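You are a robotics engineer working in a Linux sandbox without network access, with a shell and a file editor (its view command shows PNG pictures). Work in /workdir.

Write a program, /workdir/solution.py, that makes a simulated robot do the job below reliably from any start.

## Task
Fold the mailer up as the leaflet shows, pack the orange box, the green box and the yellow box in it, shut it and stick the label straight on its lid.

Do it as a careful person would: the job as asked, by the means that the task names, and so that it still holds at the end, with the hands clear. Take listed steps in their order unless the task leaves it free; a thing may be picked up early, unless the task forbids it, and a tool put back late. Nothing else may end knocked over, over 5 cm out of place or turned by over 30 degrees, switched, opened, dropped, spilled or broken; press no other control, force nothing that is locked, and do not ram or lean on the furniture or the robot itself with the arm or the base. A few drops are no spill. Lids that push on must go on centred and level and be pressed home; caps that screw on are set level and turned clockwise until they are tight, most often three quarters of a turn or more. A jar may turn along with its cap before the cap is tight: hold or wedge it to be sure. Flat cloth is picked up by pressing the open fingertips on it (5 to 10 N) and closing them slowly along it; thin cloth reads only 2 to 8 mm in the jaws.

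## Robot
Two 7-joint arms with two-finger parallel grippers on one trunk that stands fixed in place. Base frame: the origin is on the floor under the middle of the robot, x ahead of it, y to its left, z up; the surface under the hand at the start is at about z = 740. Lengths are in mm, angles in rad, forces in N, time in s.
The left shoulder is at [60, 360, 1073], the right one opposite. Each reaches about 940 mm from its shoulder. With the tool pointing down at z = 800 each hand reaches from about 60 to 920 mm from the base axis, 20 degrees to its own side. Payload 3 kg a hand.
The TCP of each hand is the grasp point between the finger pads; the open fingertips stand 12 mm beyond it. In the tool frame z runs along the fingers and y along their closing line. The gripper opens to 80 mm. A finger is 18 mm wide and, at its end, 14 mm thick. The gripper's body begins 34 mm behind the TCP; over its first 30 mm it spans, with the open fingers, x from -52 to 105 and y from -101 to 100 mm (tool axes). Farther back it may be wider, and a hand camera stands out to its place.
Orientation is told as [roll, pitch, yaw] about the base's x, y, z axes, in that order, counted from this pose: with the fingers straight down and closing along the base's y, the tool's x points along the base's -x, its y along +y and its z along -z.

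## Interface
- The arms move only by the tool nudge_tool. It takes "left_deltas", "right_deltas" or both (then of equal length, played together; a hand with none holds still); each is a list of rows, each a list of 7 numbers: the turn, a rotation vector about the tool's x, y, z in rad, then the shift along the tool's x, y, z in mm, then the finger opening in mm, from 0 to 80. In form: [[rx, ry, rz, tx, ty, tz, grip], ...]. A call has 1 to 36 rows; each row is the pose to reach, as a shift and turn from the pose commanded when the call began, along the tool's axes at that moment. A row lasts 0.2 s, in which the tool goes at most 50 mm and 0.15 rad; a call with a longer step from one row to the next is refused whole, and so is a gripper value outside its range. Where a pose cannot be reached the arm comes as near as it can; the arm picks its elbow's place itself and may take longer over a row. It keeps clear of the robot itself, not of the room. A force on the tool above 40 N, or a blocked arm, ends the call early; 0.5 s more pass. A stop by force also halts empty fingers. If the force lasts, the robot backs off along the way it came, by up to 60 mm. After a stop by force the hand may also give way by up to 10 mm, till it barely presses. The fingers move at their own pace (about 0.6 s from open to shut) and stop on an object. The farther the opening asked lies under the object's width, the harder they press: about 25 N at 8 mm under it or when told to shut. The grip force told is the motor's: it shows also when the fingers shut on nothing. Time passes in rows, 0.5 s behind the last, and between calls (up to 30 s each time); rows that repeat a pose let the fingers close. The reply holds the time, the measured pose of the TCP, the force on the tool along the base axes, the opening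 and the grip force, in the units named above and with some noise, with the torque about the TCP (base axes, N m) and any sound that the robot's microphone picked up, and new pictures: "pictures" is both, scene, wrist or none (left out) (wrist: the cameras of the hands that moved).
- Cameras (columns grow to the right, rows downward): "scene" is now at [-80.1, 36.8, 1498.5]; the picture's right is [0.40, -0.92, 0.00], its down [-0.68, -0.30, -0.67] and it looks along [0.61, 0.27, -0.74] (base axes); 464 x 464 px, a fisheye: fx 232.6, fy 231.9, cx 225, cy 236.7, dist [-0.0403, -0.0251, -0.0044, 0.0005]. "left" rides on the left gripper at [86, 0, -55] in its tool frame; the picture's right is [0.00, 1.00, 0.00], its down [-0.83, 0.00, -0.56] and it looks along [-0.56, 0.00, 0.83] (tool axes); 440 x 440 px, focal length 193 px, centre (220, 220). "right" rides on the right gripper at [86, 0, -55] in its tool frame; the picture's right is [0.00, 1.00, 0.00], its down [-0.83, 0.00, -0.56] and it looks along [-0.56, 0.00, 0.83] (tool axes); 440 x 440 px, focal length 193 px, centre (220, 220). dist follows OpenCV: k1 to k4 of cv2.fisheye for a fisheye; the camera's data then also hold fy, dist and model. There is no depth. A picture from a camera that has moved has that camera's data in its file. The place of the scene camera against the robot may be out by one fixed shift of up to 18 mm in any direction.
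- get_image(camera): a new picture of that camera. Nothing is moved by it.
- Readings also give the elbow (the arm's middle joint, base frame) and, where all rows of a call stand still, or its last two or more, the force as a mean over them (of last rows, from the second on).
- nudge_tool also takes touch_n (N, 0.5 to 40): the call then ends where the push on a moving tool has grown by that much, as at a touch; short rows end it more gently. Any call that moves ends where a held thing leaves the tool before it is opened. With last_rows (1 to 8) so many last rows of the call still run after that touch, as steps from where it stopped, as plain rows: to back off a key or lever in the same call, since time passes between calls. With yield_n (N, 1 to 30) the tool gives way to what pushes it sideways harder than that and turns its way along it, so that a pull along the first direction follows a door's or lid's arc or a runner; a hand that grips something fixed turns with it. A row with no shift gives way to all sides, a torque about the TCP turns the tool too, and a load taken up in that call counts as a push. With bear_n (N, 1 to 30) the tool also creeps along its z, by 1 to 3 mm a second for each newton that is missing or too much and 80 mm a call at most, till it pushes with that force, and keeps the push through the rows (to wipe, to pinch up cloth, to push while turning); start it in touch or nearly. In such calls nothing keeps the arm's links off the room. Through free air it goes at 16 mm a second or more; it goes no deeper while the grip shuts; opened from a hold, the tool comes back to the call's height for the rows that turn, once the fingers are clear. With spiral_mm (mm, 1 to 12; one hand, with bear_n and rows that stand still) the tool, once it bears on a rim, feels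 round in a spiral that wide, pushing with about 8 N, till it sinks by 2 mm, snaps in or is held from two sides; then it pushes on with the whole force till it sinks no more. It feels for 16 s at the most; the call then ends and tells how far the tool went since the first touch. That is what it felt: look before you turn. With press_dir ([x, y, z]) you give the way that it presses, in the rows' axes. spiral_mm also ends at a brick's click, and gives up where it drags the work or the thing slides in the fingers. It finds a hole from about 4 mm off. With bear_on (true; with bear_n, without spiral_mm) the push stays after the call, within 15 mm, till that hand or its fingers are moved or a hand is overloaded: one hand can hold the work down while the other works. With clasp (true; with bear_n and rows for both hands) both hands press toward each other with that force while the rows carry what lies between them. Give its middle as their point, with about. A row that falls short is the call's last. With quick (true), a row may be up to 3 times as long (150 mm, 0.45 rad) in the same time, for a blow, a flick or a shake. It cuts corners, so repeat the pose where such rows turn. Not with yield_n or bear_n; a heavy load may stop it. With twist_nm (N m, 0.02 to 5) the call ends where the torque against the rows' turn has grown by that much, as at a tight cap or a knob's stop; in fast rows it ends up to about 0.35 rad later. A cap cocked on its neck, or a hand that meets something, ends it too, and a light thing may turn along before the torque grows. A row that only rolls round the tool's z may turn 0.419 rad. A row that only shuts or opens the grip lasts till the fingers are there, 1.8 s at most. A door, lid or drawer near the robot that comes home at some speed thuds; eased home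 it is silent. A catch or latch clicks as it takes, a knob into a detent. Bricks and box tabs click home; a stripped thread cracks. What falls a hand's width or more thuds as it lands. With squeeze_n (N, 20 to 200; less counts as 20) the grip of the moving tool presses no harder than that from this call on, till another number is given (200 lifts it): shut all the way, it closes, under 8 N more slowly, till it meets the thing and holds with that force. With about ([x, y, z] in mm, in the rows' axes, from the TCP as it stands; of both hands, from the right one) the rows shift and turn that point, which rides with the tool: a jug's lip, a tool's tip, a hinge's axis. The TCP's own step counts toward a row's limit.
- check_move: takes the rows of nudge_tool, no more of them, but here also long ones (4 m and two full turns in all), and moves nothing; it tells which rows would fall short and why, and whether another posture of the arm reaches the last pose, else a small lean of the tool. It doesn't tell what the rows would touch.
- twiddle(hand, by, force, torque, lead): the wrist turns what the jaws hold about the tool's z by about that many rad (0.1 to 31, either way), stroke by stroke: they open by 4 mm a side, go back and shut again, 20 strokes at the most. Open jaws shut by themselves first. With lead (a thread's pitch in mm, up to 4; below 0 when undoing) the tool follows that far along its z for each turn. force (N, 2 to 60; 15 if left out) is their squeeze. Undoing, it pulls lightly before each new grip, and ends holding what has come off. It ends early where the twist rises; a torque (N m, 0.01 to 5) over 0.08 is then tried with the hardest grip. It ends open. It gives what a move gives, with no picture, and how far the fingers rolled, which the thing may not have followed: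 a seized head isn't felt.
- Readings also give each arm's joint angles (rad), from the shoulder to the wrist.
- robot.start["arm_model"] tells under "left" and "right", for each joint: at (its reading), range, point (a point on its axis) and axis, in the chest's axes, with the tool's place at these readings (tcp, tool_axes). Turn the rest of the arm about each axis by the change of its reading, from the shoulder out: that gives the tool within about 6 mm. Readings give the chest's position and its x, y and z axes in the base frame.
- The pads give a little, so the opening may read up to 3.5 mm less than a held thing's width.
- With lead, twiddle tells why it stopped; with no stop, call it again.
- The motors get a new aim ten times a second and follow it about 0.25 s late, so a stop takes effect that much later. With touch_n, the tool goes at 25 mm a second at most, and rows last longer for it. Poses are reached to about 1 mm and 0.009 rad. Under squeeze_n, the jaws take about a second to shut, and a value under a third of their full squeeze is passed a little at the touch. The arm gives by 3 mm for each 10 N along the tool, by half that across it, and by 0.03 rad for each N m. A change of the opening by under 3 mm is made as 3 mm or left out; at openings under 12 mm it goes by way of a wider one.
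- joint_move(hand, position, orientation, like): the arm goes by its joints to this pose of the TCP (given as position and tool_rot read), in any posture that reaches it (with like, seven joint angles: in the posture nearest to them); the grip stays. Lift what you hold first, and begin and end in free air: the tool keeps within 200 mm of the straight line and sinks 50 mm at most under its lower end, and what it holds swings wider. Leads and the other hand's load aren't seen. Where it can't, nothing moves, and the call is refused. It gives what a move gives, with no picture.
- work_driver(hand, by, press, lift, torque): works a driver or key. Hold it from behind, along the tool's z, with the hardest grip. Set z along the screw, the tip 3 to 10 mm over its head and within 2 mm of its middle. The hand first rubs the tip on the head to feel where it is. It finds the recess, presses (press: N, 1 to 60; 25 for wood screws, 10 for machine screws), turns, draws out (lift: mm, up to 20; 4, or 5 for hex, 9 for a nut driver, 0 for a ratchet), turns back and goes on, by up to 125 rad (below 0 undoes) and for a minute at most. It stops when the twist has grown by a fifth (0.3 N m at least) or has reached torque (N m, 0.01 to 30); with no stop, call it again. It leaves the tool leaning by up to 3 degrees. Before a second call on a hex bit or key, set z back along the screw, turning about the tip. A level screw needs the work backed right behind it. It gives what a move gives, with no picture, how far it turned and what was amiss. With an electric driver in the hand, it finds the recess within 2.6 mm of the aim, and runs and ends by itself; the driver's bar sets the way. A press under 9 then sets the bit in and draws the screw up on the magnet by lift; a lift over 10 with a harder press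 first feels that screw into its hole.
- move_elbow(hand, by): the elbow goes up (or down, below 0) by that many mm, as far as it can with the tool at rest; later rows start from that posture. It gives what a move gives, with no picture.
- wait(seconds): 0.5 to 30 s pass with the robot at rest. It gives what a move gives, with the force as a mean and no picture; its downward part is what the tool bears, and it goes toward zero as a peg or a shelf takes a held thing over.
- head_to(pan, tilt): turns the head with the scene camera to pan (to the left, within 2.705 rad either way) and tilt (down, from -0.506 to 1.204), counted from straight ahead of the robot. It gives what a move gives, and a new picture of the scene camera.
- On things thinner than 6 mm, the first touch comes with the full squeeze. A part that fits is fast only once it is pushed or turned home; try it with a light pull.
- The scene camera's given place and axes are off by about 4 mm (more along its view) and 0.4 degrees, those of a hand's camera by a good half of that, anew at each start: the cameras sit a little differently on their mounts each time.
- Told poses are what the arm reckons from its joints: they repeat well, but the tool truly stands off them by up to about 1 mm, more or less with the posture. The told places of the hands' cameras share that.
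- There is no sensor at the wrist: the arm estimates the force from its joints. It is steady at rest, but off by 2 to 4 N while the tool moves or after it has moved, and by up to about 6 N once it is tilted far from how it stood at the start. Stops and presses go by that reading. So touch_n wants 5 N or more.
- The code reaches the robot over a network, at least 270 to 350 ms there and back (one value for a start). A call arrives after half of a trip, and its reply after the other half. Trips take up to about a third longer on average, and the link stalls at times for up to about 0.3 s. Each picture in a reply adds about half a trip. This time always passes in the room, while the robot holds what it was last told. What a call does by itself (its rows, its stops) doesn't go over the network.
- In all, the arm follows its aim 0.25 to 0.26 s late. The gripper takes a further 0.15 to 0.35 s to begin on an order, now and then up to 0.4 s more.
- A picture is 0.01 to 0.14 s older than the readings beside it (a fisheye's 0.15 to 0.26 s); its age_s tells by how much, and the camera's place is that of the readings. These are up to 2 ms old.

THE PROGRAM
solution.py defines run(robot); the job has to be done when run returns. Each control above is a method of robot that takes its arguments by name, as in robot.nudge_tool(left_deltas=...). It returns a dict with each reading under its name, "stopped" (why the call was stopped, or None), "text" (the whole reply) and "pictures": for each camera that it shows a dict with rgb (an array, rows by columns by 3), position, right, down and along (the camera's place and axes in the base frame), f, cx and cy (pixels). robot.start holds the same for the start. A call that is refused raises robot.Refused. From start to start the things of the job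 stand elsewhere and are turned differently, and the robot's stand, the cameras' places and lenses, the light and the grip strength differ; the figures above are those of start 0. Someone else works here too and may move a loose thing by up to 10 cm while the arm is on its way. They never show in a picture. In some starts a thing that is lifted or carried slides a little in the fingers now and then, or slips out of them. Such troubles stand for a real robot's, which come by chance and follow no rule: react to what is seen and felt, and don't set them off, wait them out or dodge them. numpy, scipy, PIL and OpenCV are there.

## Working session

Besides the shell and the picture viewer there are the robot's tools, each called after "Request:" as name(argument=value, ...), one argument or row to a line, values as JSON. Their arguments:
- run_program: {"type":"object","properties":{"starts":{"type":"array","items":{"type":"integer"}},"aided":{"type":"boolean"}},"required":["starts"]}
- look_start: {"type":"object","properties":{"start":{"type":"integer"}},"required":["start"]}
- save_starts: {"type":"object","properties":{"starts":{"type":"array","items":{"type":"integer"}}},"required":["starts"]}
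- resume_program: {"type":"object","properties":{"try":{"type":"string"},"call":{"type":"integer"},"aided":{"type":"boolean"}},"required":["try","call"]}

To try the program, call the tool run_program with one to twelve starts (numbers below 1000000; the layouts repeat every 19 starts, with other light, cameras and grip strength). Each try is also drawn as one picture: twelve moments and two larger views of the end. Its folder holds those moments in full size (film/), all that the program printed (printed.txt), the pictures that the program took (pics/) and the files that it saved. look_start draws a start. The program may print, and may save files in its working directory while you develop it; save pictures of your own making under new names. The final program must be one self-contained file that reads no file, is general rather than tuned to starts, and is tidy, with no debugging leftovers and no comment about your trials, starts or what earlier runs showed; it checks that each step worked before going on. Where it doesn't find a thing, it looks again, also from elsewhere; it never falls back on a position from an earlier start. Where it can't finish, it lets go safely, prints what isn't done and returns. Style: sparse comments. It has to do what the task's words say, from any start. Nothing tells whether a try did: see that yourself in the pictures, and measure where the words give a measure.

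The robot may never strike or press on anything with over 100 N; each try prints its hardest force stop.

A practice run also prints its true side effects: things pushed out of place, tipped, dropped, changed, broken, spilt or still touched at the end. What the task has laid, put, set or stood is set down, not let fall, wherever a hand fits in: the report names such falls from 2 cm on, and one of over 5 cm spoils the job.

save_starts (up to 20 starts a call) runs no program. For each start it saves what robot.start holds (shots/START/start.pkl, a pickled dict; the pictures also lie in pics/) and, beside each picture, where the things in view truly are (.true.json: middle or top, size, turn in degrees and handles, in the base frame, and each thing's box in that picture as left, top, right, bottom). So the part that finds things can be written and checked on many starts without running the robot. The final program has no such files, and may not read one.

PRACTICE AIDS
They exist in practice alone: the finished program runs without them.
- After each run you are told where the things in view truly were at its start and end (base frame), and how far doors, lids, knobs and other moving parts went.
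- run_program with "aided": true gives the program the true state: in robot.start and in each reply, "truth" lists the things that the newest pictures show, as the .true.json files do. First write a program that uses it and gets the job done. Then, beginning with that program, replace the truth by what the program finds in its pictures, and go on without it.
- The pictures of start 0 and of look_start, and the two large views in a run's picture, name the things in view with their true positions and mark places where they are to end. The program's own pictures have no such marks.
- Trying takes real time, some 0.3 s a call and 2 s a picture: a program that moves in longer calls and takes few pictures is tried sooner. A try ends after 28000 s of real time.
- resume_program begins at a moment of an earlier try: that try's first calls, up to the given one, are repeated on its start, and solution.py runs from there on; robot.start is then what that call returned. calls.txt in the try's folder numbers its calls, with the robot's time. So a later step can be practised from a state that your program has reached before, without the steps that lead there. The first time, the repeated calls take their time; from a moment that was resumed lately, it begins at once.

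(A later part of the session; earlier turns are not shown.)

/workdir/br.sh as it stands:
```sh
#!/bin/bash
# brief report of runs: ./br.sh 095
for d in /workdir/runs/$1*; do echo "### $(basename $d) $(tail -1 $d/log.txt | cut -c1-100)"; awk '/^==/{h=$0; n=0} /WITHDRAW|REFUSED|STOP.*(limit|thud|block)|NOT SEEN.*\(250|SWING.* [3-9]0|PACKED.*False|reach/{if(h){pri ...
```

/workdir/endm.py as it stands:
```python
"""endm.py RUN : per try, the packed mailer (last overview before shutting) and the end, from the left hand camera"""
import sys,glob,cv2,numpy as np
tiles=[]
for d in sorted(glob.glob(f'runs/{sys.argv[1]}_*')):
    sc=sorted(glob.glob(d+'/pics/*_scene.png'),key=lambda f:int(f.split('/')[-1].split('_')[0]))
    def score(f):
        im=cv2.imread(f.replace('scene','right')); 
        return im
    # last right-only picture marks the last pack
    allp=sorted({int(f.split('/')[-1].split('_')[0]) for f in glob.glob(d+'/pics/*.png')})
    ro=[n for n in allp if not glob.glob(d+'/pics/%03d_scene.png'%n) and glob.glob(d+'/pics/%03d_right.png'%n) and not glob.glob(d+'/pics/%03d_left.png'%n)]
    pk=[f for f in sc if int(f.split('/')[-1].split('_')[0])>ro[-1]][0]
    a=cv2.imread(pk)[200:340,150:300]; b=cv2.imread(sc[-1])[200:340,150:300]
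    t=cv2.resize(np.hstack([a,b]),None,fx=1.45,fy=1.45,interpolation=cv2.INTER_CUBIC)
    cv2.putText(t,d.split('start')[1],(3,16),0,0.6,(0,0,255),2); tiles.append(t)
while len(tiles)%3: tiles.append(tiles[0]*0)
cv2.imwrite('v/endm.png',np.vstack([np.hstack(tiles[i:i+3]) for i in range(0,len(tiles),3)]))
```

```bash
cd /workdir && ./br.sh 131 170; sed -n '/== 17/,$p' runs/131_start135/log.txt | cut -c1-260; python3 endm.py 131
```

```text
### 131_start124 DONE
### 131_start125 DONE
== 8 fold and lock the left wall call 109
158 t=565 pump:1162  l[17] e=2.1,-2.2,14.0 w=15.1 g=11 STOP row 17 (left hand): F 40 N 
160 t=570 pump:1162  l[11] e=1.9,-1.8,14.0 w=15.1 g=11 lF=-4,-0,7 STOP row 11 (left hand): F 40 N 
   WITHDRAW row 11 (left hand): the force on the tool passed  fold_wall:1096 latch_wall:1187 pump:1162
### 131_start126 DONE
== 11 pack the orange box call 201
   WITHDRAW row 10 (right hand): the held thing left the tool pack:1337 peek:813 fly:745
   PACKED orange False (array([  62., -229.,   12.]), 59.0, 6)
   WITHDRAW row 4 (right hand): the held thing left the tool; pack:1333
   PACKED orange False (array([  59., -231.,   12.]), 60.0, 6)
### 131_start127 DONE
== 12 pack the green box call 200
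   WITHDRAW row 4 (right hand): the held thing left the tool; pack:1333
   PACKED green False (array([ 153., -422.,   16.]), 43.0, 180)
### 131_start128 DONE
== 19 stick the label on call 263
280 t=984 stick_label:1471  r[8] e=-0.7,0.4,-7.1 w=0.0 STOP row 6 (right hand): F 40 N 
### 131_start129 DONE
### 131_start130 DONE
### 131_start131 DONE
### 131_start132 DONE
### 131_start133 DONE
### 131_start134 DONE
### 131_start135 DONE
== 17 shut the lid call 281
   ROOM lid now 10 best (486.5,-70.0,0.0) 22
282 t=980 shut_lid:1396  l[2] e=-0.5,0.4,-0.1 w=59.7 
283 t=987 press:763  r[30] e=0.3,-0.4,-0.2 w=0.0 
284 t=989 press:764  r[7] e=0.6,1.5,5.4 w=0.0 rF=-2,-1,18 
285 t=990 press:766  r[2] e=0.6,1.5,7.8 w=0.0 rF=-4,-1,24 
286 t=992 shut_lid:1399  l[7] e=-0.7,-0.1,-0.3 w=59.7 rF=-3,-0,25 
287 t=997 shut_lid:1400  l[20] e=0.1,0.8,-0.0 w=46.4 rF=-4,-1,25 
288 t=1003 shut_lid:1404  l[19] e=0.6,0.2,1.7 w=68.2 g=2 rF=-2,0,24 
289 t=1005 shut_lid:1405  l[7] e=1.3,-0.2,4.1 w=78.8 lF=-2,-1,9 rF=-2,-0,24 
290 t=1008 shut_lid:1407  l[11] e=4.4,-0.2,6.1 w=80.0 g=6 lF=5,-0,9 rF=-3,-1,24 
291 t=1013 shut_lid:1408  l[20] e=1.0,0.5,-0.2 w=78.8 rF=-3,0,24 
292 t=1015 let_go:784  r[5] e=-0.4,1.5,0.1 w=0.0 
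293 t=1018 shut_lid:1410  l[11] e=1.3,0.5,-0.2 w=78.8 
294 t=1020 shut_lid:1411  l[9] e=1.4,0.1,6.3 w=78.4 lF=-5,3,15 
295 t=1023 shut_lid:1412  l[10] e=0.5,0.7,-0.5 w=78.4 
296 t=1030 overview:819  l[29] e=0.3,-0.3,0.0 w=78.4 r[29] e=0.2,-0.8,0.3 w=80.0 
   SEEN (498.6,-52.8,-6.8) true (498.0,-54.0,-7.0) tilt 0 ov=0.95 F=92/91 B=92/91 lid=51/52 tuck=62/61 lFE=86/? lBE=86/? lW=88/88 lO=92/90 lT=62/86 lI=105/? rFE=86/? rBE=85/? rW=93/91 rO=90/90 rT=77/92 rI=111/? cpu 1.2
297 t=1033 shut_lid:1396  l[2] e=-0.6,0.0,0.3 w=59.7 
298 t=1040 press:763  r[30] e=-0.1,-0.8,0.2 w=0.0 
299 t=1042 press:764  r[7] e=-0.2,0.6,4.9 w=0.0 rF=-5,0,19 
300 t=1043 press:766  r[2] e=-0.1,0.6,7.0 w=0.0 rF=-7,-0,26 
301 t=1046 shut_lid:1402  l[9] e=-1.5,-0.4,-0.3 w=49.5 rF=-7,0,26 
302 t=1052 shut_lid:1403  l[25] e=0.4,1.1,0.4 w=62.0 rF=-4,0,26 
303 t=1054 shut_lid:1404  l[3] e=0.1,1.5,0.0 w=67.1 rF=-4,0,26 
304 t=1056 shut_lid:1405  l[7] e=0.5,1.3,2.8 w=78.8 lF=-5,-0,6 rF=-3,0,25 
305 t=1059 shut_lid:1407  l[11] e=2.7,1.0,4.5 w=79.6 g=4 lF=-0,2,8 rF=-3,-0,25 
306 t=1064 shut_lid:1408  l[20] e=0.4,0.9,0.2 w=78.8 rF=-3,0,25 
307 t=1066 let_go:784  r[5] e=-0.7,1.2,0.0 w=0.0 
308 t=1069 shut_lid:1410  l[11] e=0.6,0.4,-0.0 w=78.8 
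309 t=1071 shut_lid:1411  l[9] e=1.1,0.4,0.5 w=78.8 rF=-3,0,4 
310 t=1074 shut_lid:1412  l[10] e=0.8,0.9,0.8 w=78.8 rF=-3,0,4 
311 t=1081 overview:819  l[29] e=-0.2,-0.0,-1.0 w=78.8 r[29] e=0.3,-0.2,0.4 w=80.0 
   SEEN (498.4,-53.7,-6.6) true None tilt None ov=0.96 F=90/90 B=91/91 lid=86/91 tuck=84/? lFE=86/? lBE=86/? lW=87/89 lO=92/90 lT=61/86 lI=105/94 rFE=85/? rBE=85/? rW=93/91 rO=90/90 rT=76/93 rI=111/86 cpu 0.7
== 18 peel the label call 311
312 t=1084 spot_label:1421  l[4] e=0.2,-0.2,-0.2 w=78.8 r[4] e=-0.3,-0.5,0.7 w=80.0 
313 t=1088 spot_label:1423  l[18] e=-0.1,0.3,0.3 w=78.8 
   LABEL (618.5,247.5,29.0) true ([618.0, 248.0, 815.0], -61.0, 0)
314 t=1090 spot_label:1423  l[2] e=-0.8,0.2,0.1 w=78.8 
   LABEL (617.5,247.5,28.8) true ([618.0, 248.0, 815.0], -61.0, 0)
315 t=1094 peel_label:1438  l[16] e=0.3,0.3,-1.1 w=39.8 
316 t=1098 peel_label:1439  l[12] e=1.4,0.4,5.4 w=3.5 g=38 lF=-3,3,13 
317 t=1103 peel_label:1440  l[22] e=0.3,-0.8,-0.4 w=0.4 
== 19 stick the label on call 317
318 t=1110 stick_label:1457  l[27] e=-0.7,0.1,1.0 w=0.4 
319 t=1112 stick_label:1460  l[10] e=0.1,-0.5,0.4 w=0.4 
320 t=1116 stick_label:1461  l[13] e=0.5,0.6,0.6 w=0.4 
321 t=1118 stick_label:1462  l[5] e=0.9,0.2,-0.0 w=0.4 
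322 t=1120 stick_label:1463  r[6] e=-0.5,0.6,-0.2 w=0.0 
323 t=1122 press:763  r[8] e=-0.9,0.7,-0.6 w=0.0 
324 t=1124 press:764  r[4] e=0.2,-0.3,1.8 w=0.0 rF=-2,-1,7 
325 t=1125 press:766  r[1] e=0.3,-0.4,2.4 w=0.0 rF=-3,-3,9 
326 t=1127 stick_label:1465  l[5] e=0.0,0.4,0.6 w=11.7 rF=-1,-2,7 
327 t=1132 stick_label:1466  l[21] e=0.1,0.2,0.8 w=11.7 rF=-1,-2,7 
328 t=1137 stick_label:1467  l[21] e=0.9,-0.9,1.8 w=80.0 rF=-2,-3,7 
329 t=1142 stick_label:1468  r[22] e=0.7,-1.1,-0.3 w=0.0 
330 t=1144 stick_label:1471  r[7] e=-0.6,0.1,-0.8 w=0.0 
331 t=1146 stick_label:1471  r[7] e=-0.3,0.7,-0.5 w=0.0 
332 t=1149 stick_label:1471  r[8] e=-0.9,0.1,-0.0 w=0.0 
333 t=1151 stick_label:1471  r[7] e=0.1,0.7,-0.6 w=0.0 
334 t=1154 stick_label:1471  r[8] e=-0.4,0.1,-0.8 w=0.0 
335 t=1156 stick_label:1471  r[7] e=-0.4,-0.0,-0.8 w=0.0 
336 t=1158 stick_label:1471  r[8] e=-0.4,-0.0,-0.1 w=0.0 
337 t=1160 stick_label:1471  r[7] e=-0.5,0.4,-0.6 w=0.0 
== 20 check the parcel call 337
338 t=1165 overview:819  l[18] e=-0.1,0.2,0.1 w=80.0 r[18] e=0.5,1.4,0.5 w=80.0 
339 t=1167 overview:822  l[4] e=0.5,1.0,0.2 w=80.0 
340 t=1170 unwind:597  lq=0.3,-0.1,-0.3,2.3,0.2,1.0,-1.8 
341 t=1172 overview:822  r[4] e=0.4,-0.6,0.2 w=80.0 
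342 t=1177 unwind:597  rq=-0.2,-0.3,-0.0,2.5,0.3,1.0,-1.9 
   SEEN (499.3,-52.4,-6.8) true None tilt None ov=0.72 F=90/89 B=91/91 lid=86/90 tuck=83/? lFE=86/? lBE=86/? lW=87/89 lO=92/90 lT=60/86 lI=105/94 rFE=85/? rBE=85/? rW=93/91 rO=89/90 rT=76/93 rI=112/86 cpu 0.6
   LABEL (500.9,-52.2,-7.1) true ([500.0, -52.0, 816.0], -97.0, 0)
DONE
```

View /workdir/runs/131_start135/film.png

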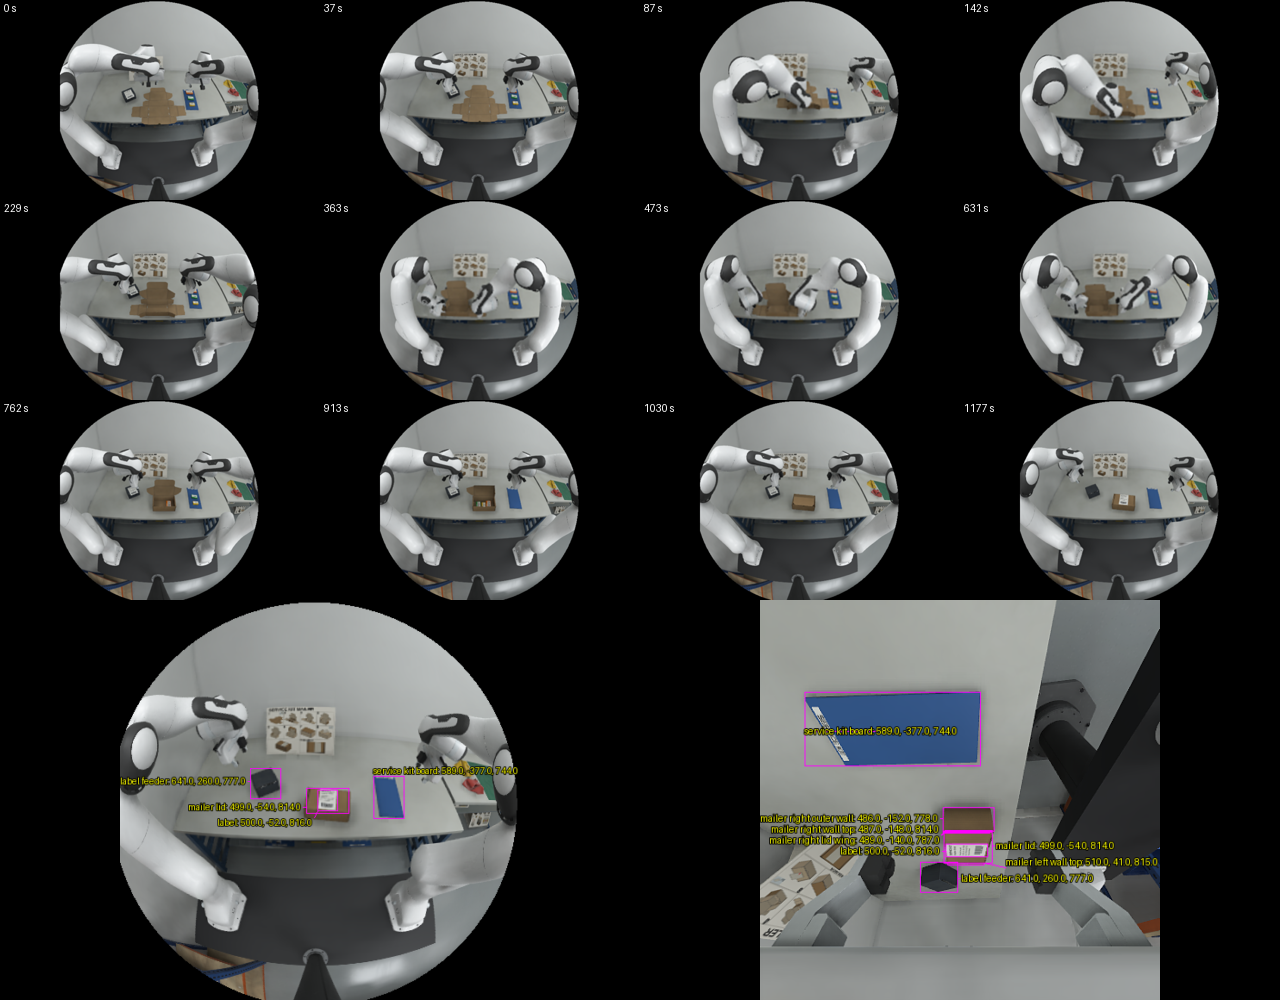

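```bash
cd /workdir && for d in runs/131_start* runs/125_start* runs/124_start*; do f=$d/log.txt; echo -n "${d#runs/} "; awk '/== 17/{print last; f=1} /SEEN/{last=$0} /== 18/{f=0}' $f | sed -E 's/.*SEEN (\S+) true (\S+).*(F=\S+ B=\S+).*(tuck=\S+).*(lW=\S+).*(rW=\S+).*/\1 \2 \3 \4 \5 \6/' | tr '\n' ' '; sed -n '/== 17/,/== 18/p' $f | grep -E " l\[(7|11|9)\] " | sed -n '2,3p;5p' | sed -E 's/.* (e=\S+) .*/\1/' | tr '\n' ' '; echo; done; sed -n '/== 14/,/== 17/p' runs/131_start135/log.txt | cut -c1-230
```

```text
131_start124 (490.4,103.0,0.5) (491.0,104.0,1.0) F=91/? B=90/? tuck=48/49 lW=88/90 rW=81/91 e=-0.3,-0.8,3.7 e=1.9,-0.8,3.6 e=0.5,0.1,0.1 
131_start125 (499.4,-9.8,0.4) (498.0,-7.0,0.0) F=91/? B=90/? tuck=47/49 lW=90/91 rW=93/89 e=0.5,-0.2,4.3 e=3.9,-0.2,5.2 e=0.8,0.2,0.6 
131_start126 (430.9,-133.6,0.6) (430.0,-133.0,1.0) F=92/? B=90/? tuck=47/49 lW=84/89 rW=94/89 e=-1.2,-0.2,4.3 e=0.8,0.1,4.1 e=0.5,0.0,0.1 
131_start127 (483.6,54.0,0.6) (484.0,54.0,0.0) F=91/? B=90/? tuck=47/49 lW=90/89 rW=93/91 e=-0.7,0.6,3.3 e=0.3,0.3,1.2 e=-0.5,0.6,0.3 
131_start128 (496.5,-128.8,-0.0) (497.0,-128.0,0.0) F=92/? B=90/? tuck=48/49 lW=87/90 rW=91/90 e=-0.6,0.3,4.9 e=1.4,0.9,2.6 e=-0.4,0.8,-0.1 
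131_start129 (497.2,-27.2,0.8) (496.0,-29.0,0.0) F=91/? B=90/? tuck=48/49 lW=90/90 rW=94/92 e=1.6,-1.1,4.5 e=4.3,-0.9,5.2 e=1.7,-0.6,-0.0 
131_start130 (459.1,84.1,0.3) (459.0,83.0,0.0) F=91/? B=90/? tuck=47/49 lW=92/90 rW=91/90 e=0.3,0.1,4.6 e=1.9,0.0,4.8 e=0.5,-0.5,0.8 
131_start131 (419.6,59.4,0.2) (419.0,60.0,0.0) F=92/? B=89/? tuck=46/49 lW=90/90 rW=93/90 e=-0.8,0.0,3.6 e=0.7,0.1,2.7 e=0.3,0.6,0.1 
131_start132 (451.2,-110.7,-0.2) (452.0,-110.0,0.0) F=92/? B=90/? tuck=46/49 lW=89/90 rW=90/88 e=-0.2,-0.3,4.3 e=2.3,-0.2,3.9 e=0.6,-0.2,5.3 
131_start133 (493.8,62.2,-0.1) (493.0,62.0,0.0) F=91/? B=90/? tuck=48/49 lW=91/90 rW=94/90 e=-0.8,-0.9,4.4 e=0.9,-0.9,3.2 e=0.2,-0.4,0.7 
131_start134 (477.7,50.1,0.7) (476.0,50.0,1.0) F=91/? B=90/? tuck=47/49 lW=90/90 rW=94/90 e=0.3,-0.4,4.9 e=2.4,-0.3,6.0 e=1.5,-0.1,0.8 
131_start135 (502.2,-55.2,-7.9) (501.0,-56.0,-8.0) F=91/? B=90/? tuck=61/62 lW=88/87 rW=93/90 e=1.3,-0.2,4.1 e=4.4,-0.2,6.1 e=1.4,0.1,6.3 
125_start112 (422.4,62.9,-0.4) (421.0,62.0,-1.0) F=91/? B=90/? tuck=48/49 lW=92/90 rW=92/91 e=1.0,-0.4,4.1 e=3.4,-0.1,4.9 e=0.9,-0.3,0.5 
125_start113 (460.0,-107.5,1.1) (459.0,-105.0,1.0) F=92/? B=90/? tuck=47/49 lW=88/90 rW=93/89 e=-0.6,-0.6,4.2 e=1.3,-0.4,4.3 e=0.8,0.1,0.7 
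125_start114 (495.1,51.9,0.3) (495.0,53.0,0.0) F=91/? B=90/? tuck=46/48 lW=89/90 rW=93/90 e=-0.3,-0.8,8.9 e=5.3,-0.9,15.6 e=-0.5,-0.5,6.2 
125_start115 (473.8,49.0,0.8) (473.0,51.0,1.0) F=91/? B=89/? tuck=47/49 lW=89/90 rW=95/90 e=0.2,-0.6,4.4 e=3.0,-0.2,4.8 e=0.3,-0.2,1.1 
125_start116 
125_start117 (488.8,52.4,0.5) (489.0,54.0,1.0) F=91/? B=90/? tuck=48/49 lW=91/90 rW=92/89 e=-0.4,-0.3,4.1 e=1.6,-0.5,2.3 e=0.6,0.1,0.1 
125_start118 (433.4,34.9,-0.4) (433.0,36.0,-1.0) F=92/? B=90/? tuck=47/49 lW=90/90 rW=88/90 e=-0.1,0.2,4.6 e=1.9,-0.1,4.7 e=1.0,0.6,0.8 
125_start119 (490.1,98.6,1.2) (490.0,100.0,1.0) F=91/? B=90/? tuck=48/49 lW=90/90 rW=89/90 e=0.7,0.3,3.7 e=2.7,0.4,2.7 e=0.9,0.4,0.8 
125_start120 (458.9,107.4,1.5) (458.0,107.0,1.0) F=92/? B=90/? tuck=47/49 lW=91/91 rW=84/90 e=-0.9,-0.8,3.4 e=1.4,-0.7,3.1 e=-1.0,-0.9,0.8 
125_start121 (489.0,-53.2,-0.3) (489.0,-54.0,-1.0) F=91/? B=90/? tuck=48/49 lW=85/90 rW=88/90 e=0.0,-0.8,3.7 e=2.7,-1.0,3.2 e=0.5,-0.9,-0.4 
125_start122 (494.4,-53.5,1.0) (494.0,-54.0,1.0) F=91/? B=90/? tuck=46/49 lW=91/90 rW=92/90 e=0.1,-0.4,5.2 e=1.8,-0.4,3.6 e=0.6,-0.5,0.3 
125_start123 
124_start100 (480.6,109.0,0.0) (480.0,106.0,0.0) F=91/? B=90/? tuck=48/49 lW=92/89 rW=89/92 e=0.5,-0.6,4.3 e=3.2,-0.6,5.1 e=1.1,-0.3,0.2 
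124_start101 (441.6,111.2,1.4) (441.0,111.0,1.0) F=92/? B=90/? tuck=47/49 lW=92/90 rW=89/90 e=-0.4,-1.0,4.5 e=1.1,-0.5,3.8 e=0.2,-0.8,0.3 
124_start102 (493.4,-90.1,-0.5) (493.0,-90.0,-1.0) F=91/? B=90/? tuck=47/49 lW=92/90 rW=94/91 e=0.4,0.0,4.3 e=3.2,0.1,4.5 e=1.1,0.9,0.1 
124_start103 (494.2,-63.7,-0.1) (493.0,-63.0,0.0) F=92/? B=90/? tuck=48/49 lW=92/90 rW=90/90 e=0.1,-0.0,4.8 e=1.4,0.1,4.4 e=0.9,0.6,0.4 
124_start104 (429.0,-42.3,0.7) (428.0,-42.0,0.0) F=91/? B=90/? tuck=46/49 lW=94/91 rW=92/90 e=-0.8,-0.0,4.3 e=2.1,0.2,4.3 e=0.8,0.8,0.8 
124_start105 (496.9,101.2,-0.9) (495.0,100.0,-1.0) F=92/? B=90/? tuck=48/49 lW=88/89 rW=79/91 e=0.7,-0.8,4.7 e=3.6,-0.8,6.2 e=1.1,-0.8,1.0 
124_start106 (490.1,-0.2,0.8) (489.0,-1.0,1.0) F=92/? B=90/? tuck=47/49 lW=90/90 rW=91/90 e=-0.0,-0.3,3.7 e=1.6,-0.1,2.8 e=0.9,0.1,0.2 
124_start107 (432.5,-128.9,0.1) (432.0,-127.0,0.0) F=92/? B=90/? tuck=47/49 lW=82/91 rW=94/90 e=-0.4,0.1,4.2 e=0.8,-0.1,2.9 e=0.8,0.6,0.5 
124_start108 (489.2,48.0,0.0) (488.0,48.0,0.0) F=91/? B=90/? tuck=47/49 lW=89/90 rW=92/91 e=-0.2,-0.2,4.1 e=0.9,-0.2,2.8 e=-0.1,-0.8,0.4 
124_start109 (493.7,-128.4,0.8) (494.0,-129.0,1.0) F=92/? B=90/? tuck=47/48 lW=85/90 rW=93/90 e=0.4,0.0,4.5 e=2.4,-0.1,2.6 e=0.9,0.3,-0.0 
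124_start110 (498.1,-37.1,-0.7) (497.0,-36.0,-1.0) F=92/? B=90/? tuck=47/49 lW=90/91 rW=93/89 e=-0.9,-0.8,4.7 e=2.2,-1.0,4.6 e=0.4,-0.4,6.1 
124_start111 (448.6,70.7,-0.2) (449.0,71.0,0.0) F=91/? B=90/? tuck=48/49 lW=93/92 rW=91/89 e=0.2,-0.4,3.7 e=3.2,-0.4,4.0 e=0.9,0.4,-0.1 
== 14 fold the tuck flap call 245
   ROOM lid now 10 best (486.5,-70.0,0.0) 22
246 t=840 press:763  l[29] e=-1.2,0.1,0.8 w=0.0 
247 t=843 press:764  l[7] e=0.9,-0.9,5.1 w=0.0 lF=-4,1,15 
248 t=844 press:766  l[2] e=0.9,-0.9,7.6 w=0.0 lF=-6,3,24 
249 t=850 fold_tuck:1357  lF=-4,1,23 r[30] e=-0.2,-0.1,0.4 w=69.8 
250 t=854 fold_tuck:1358  lF=-4,2,24 r[7] e=0.0,-0.0,-0.6 w=2.7 g=38 
251 t=861 fold_tuck:1359  lF=-4,2,24 r[31] e=-0.4,-0.1,-0.2 w=2.7 g=38 
252 t=864 fold_tuck:1360  lF=-4,2,24 r[9] e=-0.5,-0.1,-0.8 w=29.6 
253 t=866 let_go:784  l[5] e=0.8,-0.2,0.2 w=0.0 
254 t=872 overview:819  l[28] e=0.4,0.5,0.3 w=79.6 r[28] e=0.8,-0.1,0.7 w=80.0 
   SEEN (487.8,-53.8,0.3) true (487.0,-54.0,0.0) tilt 0 ov=0.87 F=92/? B=88/90 lid=3/1 tuck=47/50 lFE=84/? lBE=84/90 lO=91/90 lT=63/88 lI=105/? rFE=86/? rBE=84/? rW=-2/-3 rO=91/90 rT=78/79 rI=110/100 cpu 0.7
== 15 fold the right wing call 254
   ROOM lid now 9 best (486.5,-70.0,0.0) 22
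255 t=880 press:763  l[29] e=-0.5,-1.1,-0.8 w=0.0 
256 t=882 press:764  l[6] e=0.7,-0.9,5.1 w=0.0 lF=-3,2,15 
257 t=884 press:766  l[2] e=0.8,-1.1,7.7 w=0.0 lF=-5,2,24 
258 t=890 fold_wing:1374  lF=-4,1,23 r[29] e=-0.6,0.4,0.2 w=60.1 
259 t=893 fold_wing:1375  lF=-4,2,24 r[12] e=0.1,-0.1,0.1 w=60.1 
260 t=896 fold_wing:1376  lF=-4,2,23 r[10] e=0.2,0.1,-0.1 w=21.1 
261 t=901 fold_wing:1377  lF=-3,2,23 
262 t=905 fold_wing:1378  lF=-2,2,22 r[15] e=-0.1,0.3,-0.9 w=60.1 
263 t=907 let_go:784  l[5] e=0.3,0.1,-0.3 w=0.0 
264 t=913 overview:819  l[29] e=0.4,0.5,0.6 w=79.6 r[29] e=0.5,0.2,0.4 w=80.0 
   SEEN (487.6,-52.2,0.5) true (487.0,-53.0,0.0) tilt 0 ov=0.88 F=91/? B=89/? tuck=47/49 lFE=85/? lBE=84/? lO=91/90 lT=62/88 lI=105/92 rFE=86/? rBE=84/? rW=92/91 rO=92/90 rT=77/79 rI=110/101 cpu 0.8
== 16 fold the left wing call 264
   ROOM lid now 8 best (486.5,-70.0,0.0) 22
265 t=918 drag:922  l[9] e=-0.8,-0.8,0.8 w=36.3 r[9] e=-0.8,-0.1,-0.7 w=80.0 
266 t=921 drag:923  l[10] e=0.2,0.4,-0.4 w=2.3 g=38 
267 t=923 drag:924  l[4] e=-0.1,0.5,-0.5 w=2.3 g=38 
268 t=924 drag:927  l[3] e=-0.0,0.6,-0.5 w=14.4 
269 t=928 drag:928  l[10] e=0.4,-0.1,-0.3 w=30.4 
270 t=930 drag:929  l[8] e=2.0,0.0,-0.6 w=30.4 
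271 t=933 overview:819  l[7] e=-0.0,-1.2,-0.3 w=80.0 r[7] e=-0.6,-0.2,0.3 w=80.0 
   SEEN (501.8,-53.9,-8.0) true (501.0,-55.0,-8.0) tilt 0 ov=0.89 F=92/? B=89/? tuck=60/61 lFE=85/? lBE=85/? lO=91/90 lT=62/87 lI=105/92 rFE=86/? rBE=84/? rW=92/90 rO=91/90 rT=77/78 rI=111/101 cpu 0.7
   ROOM lid now 9 best (486.5,-70.0,0.0) 22
272 t=941 press:763  r[30] e=-0.1,0.5,0.1 w=0.0 
273 t=944 press:764  r[7] e=0.0,1.3,6.1 w=0.0 rF=-5,1,22 
274 t=945 press:766  r[1] e=-0.0,1.4,7.0 w=0.0 rF=-5,1,25 
275 t=951 fold_wing:1374  l[28] e=0.2,1.3,0.9 w=60.1 rF=-4,2,24 
276 t=954 fold_wing:1375  l[12] e=-0.5,0.2,0.7 w=60.1 rF=-3,-0,24 
277 t=959 fold_wing:1376  l[10] e=0.1,-0.0,-0.1 w=21.1 rF=-1,2,23 
278 t=964 fold_wing:1377  rF=-1,2,23 
279 t=968 fold_wing:1378  l[15] e=0.2,-0.4,-0.4 w=59.7 rF=-2,2,23 
280 t=970 let_go:784  r[5] e=-0.4,-0.2,0.3 w=0.0 
281 t=976 overview:819  l[30] e=0.3,0.1,-0.4 w=79.6 r[30] e=-0.4,0.4,0.5 w=80.0 
   SEEN (502.2,-55.2,-7.9) true (501.0,-56.0,-8.0) tilt 0 ov=0.89 F=91/? B=90/? tuck=61/62 lFE=85/? lBE=85/? lW=88/87 lO=91/90 lT=62/86 lI=105/93 rFE=86/? rBE=85/? rW=93/90 rO=91/90 rT=77/91 rI=111/88 cpu 0.7
== 17 shut the lid call 281
```

```bash
cd /workdir && python3 build.py from=131_start135:17 stop=18 dense=shut_lid split=4 keys=lid,tuck,lW,rW,F,B
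```

```text
resume 131_start135 call 281 shut the lid
```

Request:
resume_program(
  try="131_start135",
  call=281,
  aided=true,
)

```text
start 135: the program ran to its end; ended at 1069 s after 46 calls; force stops 0; side effects: none; picture: runs/132_start135/film.png
truly, at the start (base frame, mm): mailer middle [455.0, -37.0, 741.0], turned -91.0 degrees; orange box middle [673.0, -384.0, 756.0], turned 88.0 degrees; mailer inside top [459.0, -37.0, 743.0], turned -91.0 degrees; green box middle [590.0, -376.0, 756.0], turned 81.0 degrees; yellow box middle [506.0, -368.0, 756.0], turned 87.0 degrees; label middle [618.0, 248.0, 815.0], turned -61.0 degrees; mailer right inner wall middle [452.0, -251.0, 741.0], turned to 0.0 degrees (shut 90.0, open 0.0); mailer right wall top middle [453.0, -212.0, 741.0], turned to 0.0 degrees (shut 90.0, open 0.0); service kit board middle [589.0, -376.0, 744.0], turned 85.0 degrees; mailer left outer wall middle [457.0, 98.0, 741.0], turned to 0.0 degrees (shut 90.0, open 0.0); mailer left back ear middle [554.0, 84.0, 741.0], turned to 0.0 degrees (shut 90.0, open 0.0); mailer back wall middle [553.0, -39.0, 741.0], turned to -0.0 degrees (shut 90.0, open 0.0); mailer right outer wall middle [453.0, -172.0, 741.0], turned to 0.0 degrees (shut 90.0, open 0.0); mailer left wall top middle [458.0, 138.0, 741.0], turned to 0.0 degrees (shut 90.0, open 0.0); mailer right back ear middle [550.0, -161.0, 741.0], turned to 0.0 degrees (shut 90.0, open 0.0); mailer left front ear middle [360.0, 87.0, 741.0], turned to -0.0 degrees (shut 90.0, open 0.0)
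truly, at the end (base frame, mm): label middle [618.0, 248.0, 815.0], turned -61.0 degrees; mailer left wall top middle [513.0, 38.0, 815.0], turned to 86.0 degrees (shut 90.0, open 0.0); mailer right wall top middle [487.0, -150.0, 814.0], turned to 91.5 degrees (shut 90.0, open 0.0); mailer left lid wing middle [513.0, 30.0, 785.0], turned to 89.2 degrees (shut 90.0, open 0.0); mailer right lid wing middle [490.0, -142.0, 785.0], turned to 90.4 degrees (shut 90.0, open 0.0); mailer left outer wall middle [514.0, 41.0, 778.0], turned to 89.6 degrees (shut 90.0, open 0.0); mailer right outer wall middle [487.0, -154.0, 778.0], turned to 89.6 degrees (shut 90.0, open 0.0); mailer left inner wall middle [513.0, 34.0, 779.0], turned to 93.4 degrees (shut 90.0, open 0.0); mailer right inner wall middle [488.0, -147.0, 778.0], turned to 87.9 degrees (shut 90.0, open 0.0); mailer lid middle [501.0, -56.0, 812.0], turned to 90.9 degrees (shut 90.0, open 0.0); label feeder middle [641.0, 260.0, 777.0], turned -61.0 degrees; service kit board middle [589.0, -377.0, 744.0], turned 85.0 degrees; mailer back wall middle [561.0, -64.0, 778.0], turned to 91.0 degrees (shut 90.0, open 0.0); mailer front wall middle [439.0, -48.0, 778.0], turned to 89.3 degrees (shut 90.0, open 0.0)
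truly, parts that move: mailer right inner wall turns from 90 (shut) to 0 (open) degrees: 0 at the start, 0 to 131 on the way, 87.9 at the end; mailer right wall top turns from 90 (shut) to 0 (open) degrees: 0 at the start, -0.9 to 92.5 on the way, 91.5 at the end; mailer left outer wall turns from 90 (shut) to 0 (open) degrees: 0 at the start, -0.1 to 90.4 on the way, 89.6 at the end; mailer left back ear turns from 90 (shut) to 0 (open) degrees: 0 at the start, -18.8 to 147.8 on the way, 89.6 at the end; mailer back wall turns from 90 (shut) to 0 (open) degrees: -0 at the start, -0 to 144.3 on the way, 91 at the end; mailer right outer wall turns from 90 (shut) to 0 (open) degrees: 0 at the start, -2.6 to 90.5 on the way, 89.6 at the end; mailer left wall top turns from 90 (shut) to 0 (open) degrees: 0 at the start, -1 to 90.1 on the way, 86 at the end; mailer right back ear turns from 90 (shut) to 0 (open) degrees: 0 at the start, -19.3 to 149.9 on the way, 89.6 at the end
stopped before peel the label
```

```bash
cd /workdir && cut -c1-150 runs/132_start135/log.txt | paste - - | sed -E 's/ +/ /g; s/t=[0-9]+ //' | tail -38; grep -n "lid" runs/1*/log.txt | grep SEEN | grep -E "lid=[0-9]+/(9[01]|8[0-9])" | sed -E 's/.*lid=[0-9]+\/([0-9]+).*/\1/' | sort | uniq -c
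```

```text
290 press:763 r[2] e=0.1,0.6,0.5 w=0.0 	 T (501.0,-56.0,-8.0) tilt 0 F=89.9 B=89.4 tuck=61.9 rW=90.4
291 press:764 r[4] e=0.2,-0.4,0.8 w=0.0 rF=-3,1,7 	 T (501.0,-56.0,-8.0) tilt 0 F=89.9 B=89.4 tuck=61.9 rW=90.4
292 press:764 r[3] e=0.2,0.6,5.3 w=0.0 rF=-6,1,20 	 T (501.0,-56.0,-8.0) tilt 0 F=89.9 B=89.4 tuck=61.9 rW=90.4
293 press:766 r[2] e=0.3,0.7,7.1 w=0.0 rF=-7,0,26 	 T (501.0,-56.0,-8.0) tilt 0 F=89.9 B=89.4 tuck=61.9 rW=90.4
294 shut_lid:1399 l[4] e=-0.4,-0.1,0.1 w=59.7 rF=-7,1,26 	 T (501.0,-56.0,-8.0) tilt 0 F=89.9 B=89.4 tuck=61.9 lW=87.2 rW=90.4
295 shut_lid:1399 l[3] e=-0.3,0.1,-0.3 w=59.7 rF=-7,1,26 	 T (501.0,-56.0,-8.0) tilt 0 F=89.9 B=89.4 tuck=61.9 lW=87.2 rW=90.4
296 shut_lid:1400 l[4] e=-0.6,0.3,-0.1 w=59.7 rF=-7,1,26 	 T (501.0,-56.0,-8.0) tilt 0 F=89.9 B=89.4 tuck=61.9 lW=87.2 rW=90.4
297 shut_lid:1400 l[4] e=0.4,0.3,-0.4 w=59.7 rF=-7,1,26 	 T (501.0,-56.0,-8.0) tilt 0 F=89.9 B=89.4 tuck=67.5 lW=87.2 rW=90.4
298 shut_lid:1400 l[4] e=-0.1,0.4,-0.2 w=59.7 rF=-6,1,26 	 T (501.0,-56.0,-8.0) tilt 0 F=89.9 B=89.4 tuck=87.0 lW=87.2 rW=90.4
299 shut_lid:1400 l[4] e=-0.1,0.4,0.6 w=59.7 rF=-6,1,26 	 T (501.0,-56.0,-8.0) tilt 0 F=89.9 B=89.5 tuck=106.9 lW=87.2 rW=90.4
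300 shut_lid:1400 l[4] e=0.4,0.3,-0.2 w=46.4 rF=-6,1,26 	 T (501.0,-56.0,-8.0) tilt 0 F=89.9 B=90.0 lid=4.5 tuck=113.9 lW=87.2 rW=90.4
301 shut_lid:1404 l[4] e=0.6,0.6,0.8 w=46.8 rF=-5,1,26 	 T (501.0,-56.0,-8.0) tilt 0 F=89.9 B=91.0 lid=9.0 tuck=114.3 lW=87.2 rW=90.4
302 shut_lid:1404 l[4] e=0.6,0.4,1.5 w=50.3 rF=-5,1,26 	 T (501.0,-56.0,-8.0) tilt 0 F=89.9 B=91.1 lid=20.3 tuck=114.2 lW=87.2 rW=90.4
303 shut_lid:1404 l[4] e=-0.2,0.3,1.8 w=53.8 lF=-0,-1,4 rF=-5,1,26 	 T (501.0,-56.0,-8.0) tilt 0 F=89.9 B=91.1 lid=32.3 tuck=113.8 lW=87.4 rW=90.4
304 shut_lid:1404 l[4] e=0.4,-0.3,2.5 w=58.5 g=3 lF=1,0,4 rF=-5,1,26 	 T (501.0,-56.0,-8.0) tilt 0 F=89.9 B=91.1 lid=43.1 tuck=115.6 lW=88.3 rW=90.4
305 shut_lid:1404 l[3] e=0.4,-0.5,2.4 w=67.9 lF=-2,-0,6 rF=-5,1,26 	 T (502.0,-56.0,-8.0) tilt 0 F=89.9 B=91.0 lid=51.3 tuck=114.9 lW=88.5 rW=90.4
306 shut_lid:1405 l[4] e=-0.2,-0.5,2.2 w=74.1 lF=-2,-0,6 rF=-4,1,26 	 T (502.0,-56.0,-8.0) tilt 0 F=89.9 B=91.0 lid=58.4 tuck=112.4 lW=88.6 rW=90.4
307 shut_lid:1405 l[3] e=0.1,-0.4,3.7 w=80.0 lF=-2,0,7 rF=-4,1,25 	 T (502.0,-56.0,-8.0) tilt 0 F=89.9 B=91.0 lid=62.5 tuck=109.7 lW=88.7 rW=90.4
308 shut_lid:1407 l[4] e=2.5,-0.5,3.3 w=80.0 lF=3,-1,5 rF=-4,1,25 	 T (502.0,-56.0,-8.0) tilt 0 F=89.9 B=91.1 lid=68.2 tuck=108.7 lW=88.8 rW=90.4
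309 shut_lid:1407 l[4] e=3.9,-0.4,4.7 w=80.0 lF=5,-0,8 rF=-4,1,26 	 T (502.0,-56.0,-8.0) tilt 0 F=89.9 B=91.1 lid=72.8 tuck=107.5 lW=88.9 rW=90.4
310 shut_lid:1407 l[3] e=3.8,-0.4,4.6 w=80.0 lF=5,-0,8 rF=-4,1,25 	 T (501.0,-56.0,-8.0) tilt 0 F=89.9 B=91.1 lid=72.9 tuck=107.5 lW=88.9 rW=90.4
311 shut_lid:1408 l[4] e=0.6,0.8,-0.6 w=80.0 rF=-4,1,25 	 T (501.0,-56.0,-8.0) tilt 0 F=89.9 B=91.0 lid=65.4 tuck=105.7 lW=88.8 rW=90.4
312 shut_lid:1408 l[4] e=0.3,0.3,0.0 w=80.0 rF=-4,1,25 	 T (501.0,-56.0,-8.0) tilt 0 F=89.9 B=91.0 lid=61.6 tuck=106.5 lW=88.7 rW=90.4
313 shut_lid:1408 l[4] e=0.3,0.4,0.3 w=80.0 rF=-4,1,25 	 T (501.0,-56.0,-8.0) tilt 0 F=89.9 lid=61.4 tuck=106.5 lW=88.7 rW=90.4
314 shut_lid:1408 l[4] e=0.1,0.4,-0.0 w=80.0 rF=-4,1,25 	 T (501.0,-56.0,-8.0) tilt 0 F=89.9 lid=61.2 tuck=106.5 lW=88.7 rW=90.4
315 shut_lid:1408 l[4] e=0.6,0.2,-0.7 w=80.0 rF=-4,1,25 	 T (501.0,-56.0,-8.0) tilt 0 F=89.9 lid=61.0 tuck=106.5 lW=88.7 rW=90.4
316 let_go:784 r[4] e=0.4,-0.4,-0.1 w=0.0 rF=-2,1,4 	 T (501.0,-56.0,-8.0) tilt 0 F=89.8 B=91.0 lid=60.8 tuck=106.5 lW=88.7 rW=90.4
317 let_go:784 r[1] e=-0.1,-0.7,-0.2 w=0.0 	 T (501.0,-56.0,-8.0) tilt 0 F=89.8 lid=60.8 tuck=106.5 lW=88.7 rW=90.4
318 shut_lid:1410 l[4] e=0.6,0.6,-0.6 w=80.0 	 T (501.0,-56.0,-8.0) tilt 0 F=89.7 lid=68.7 tuck=104.4 lW=88.8 rW=90.4
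319 shut_lid:1410 l[4] e=0.6,0.3,0.2 w=80.0 	 T (500.0,-56.0,-8.0) tilt 0 F=89.6 lid=76.5 tuck=100.7 lW=89.0 rW=90.4
320 shut_lid:1410 l[3] e=0.5,0.4,-0.2 w=80.0 	 T (500.0,-56.0,-8.0) tilt 0 F=89.7 lid=83.0 tuck=96.1 lW=89.1 rW=90.4
321 shut_lid:1411 l[4] e=0.8,0.2,-0.3 w=80.0 	 T (500.0,-56.0,-8.0) tilt 0 F=89.4 lid=87.2 tuck=92.5 lW=89.1 rW=90.4
322 shut_lid:1411 l[4] e=0.8,0.2,-0.0 w=80.0 	 T (500.0,-56.0,-8.0) tilt 0 F=89.3 lid=91.2 tuck=88.4 lW=89.2 rW=90.4
323 shut_lid:1411 l[1] e=0.9,0.2,-0.0 w=80.0 	 T (500.0,-56.0,-8.0) tilt 0 F=89.3 lid=91.2 tuck=88.4 lW=89.2 rW=90.4
324 shut_lid:1412 l[4] e=0.5,1.1,-1.3 w=80.0 	 T (500.0,-56.0,-8.0) tilt 0 F=89.3 B=91.0 lid=90.9 tuck=88.7 lW=89.2 rW=90.4
325 shut_lid:1412 l[4] e=0.2,0.9,-1.0 w=80.0 	 T (500.0,-56.0,-8.0) tilt 0 F=89.3 B=91.0 lid=90.9 tuck=88.7 lW=89.2 rW=90.4
326 shut_lid:1412 l[2] e=0.5,0.4,-1.0 w=80.0 	 T (500.0,-56.0,-8.0) tilt 0 F=89.3 B=91.0 lid=90.9 tuck=88.7 lW=89.2 rW=90.4
327 overview:819 l[29] e=-0.8,-0.0,-0.4 w=80.0 r[29] e=-0.0,0.7,-0.1 w=79.6 	 SEEN (501.2,-54.9,-7.8) true None tilt None ov=0.96 F=90/89 B=92/91 lid=86/91 tuck=84/? lFE=85/? lBE=85/? lW=88/89 lO=92/90 lT=61/86 lI=105/93 rFE=
      3 90
     74 91
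```

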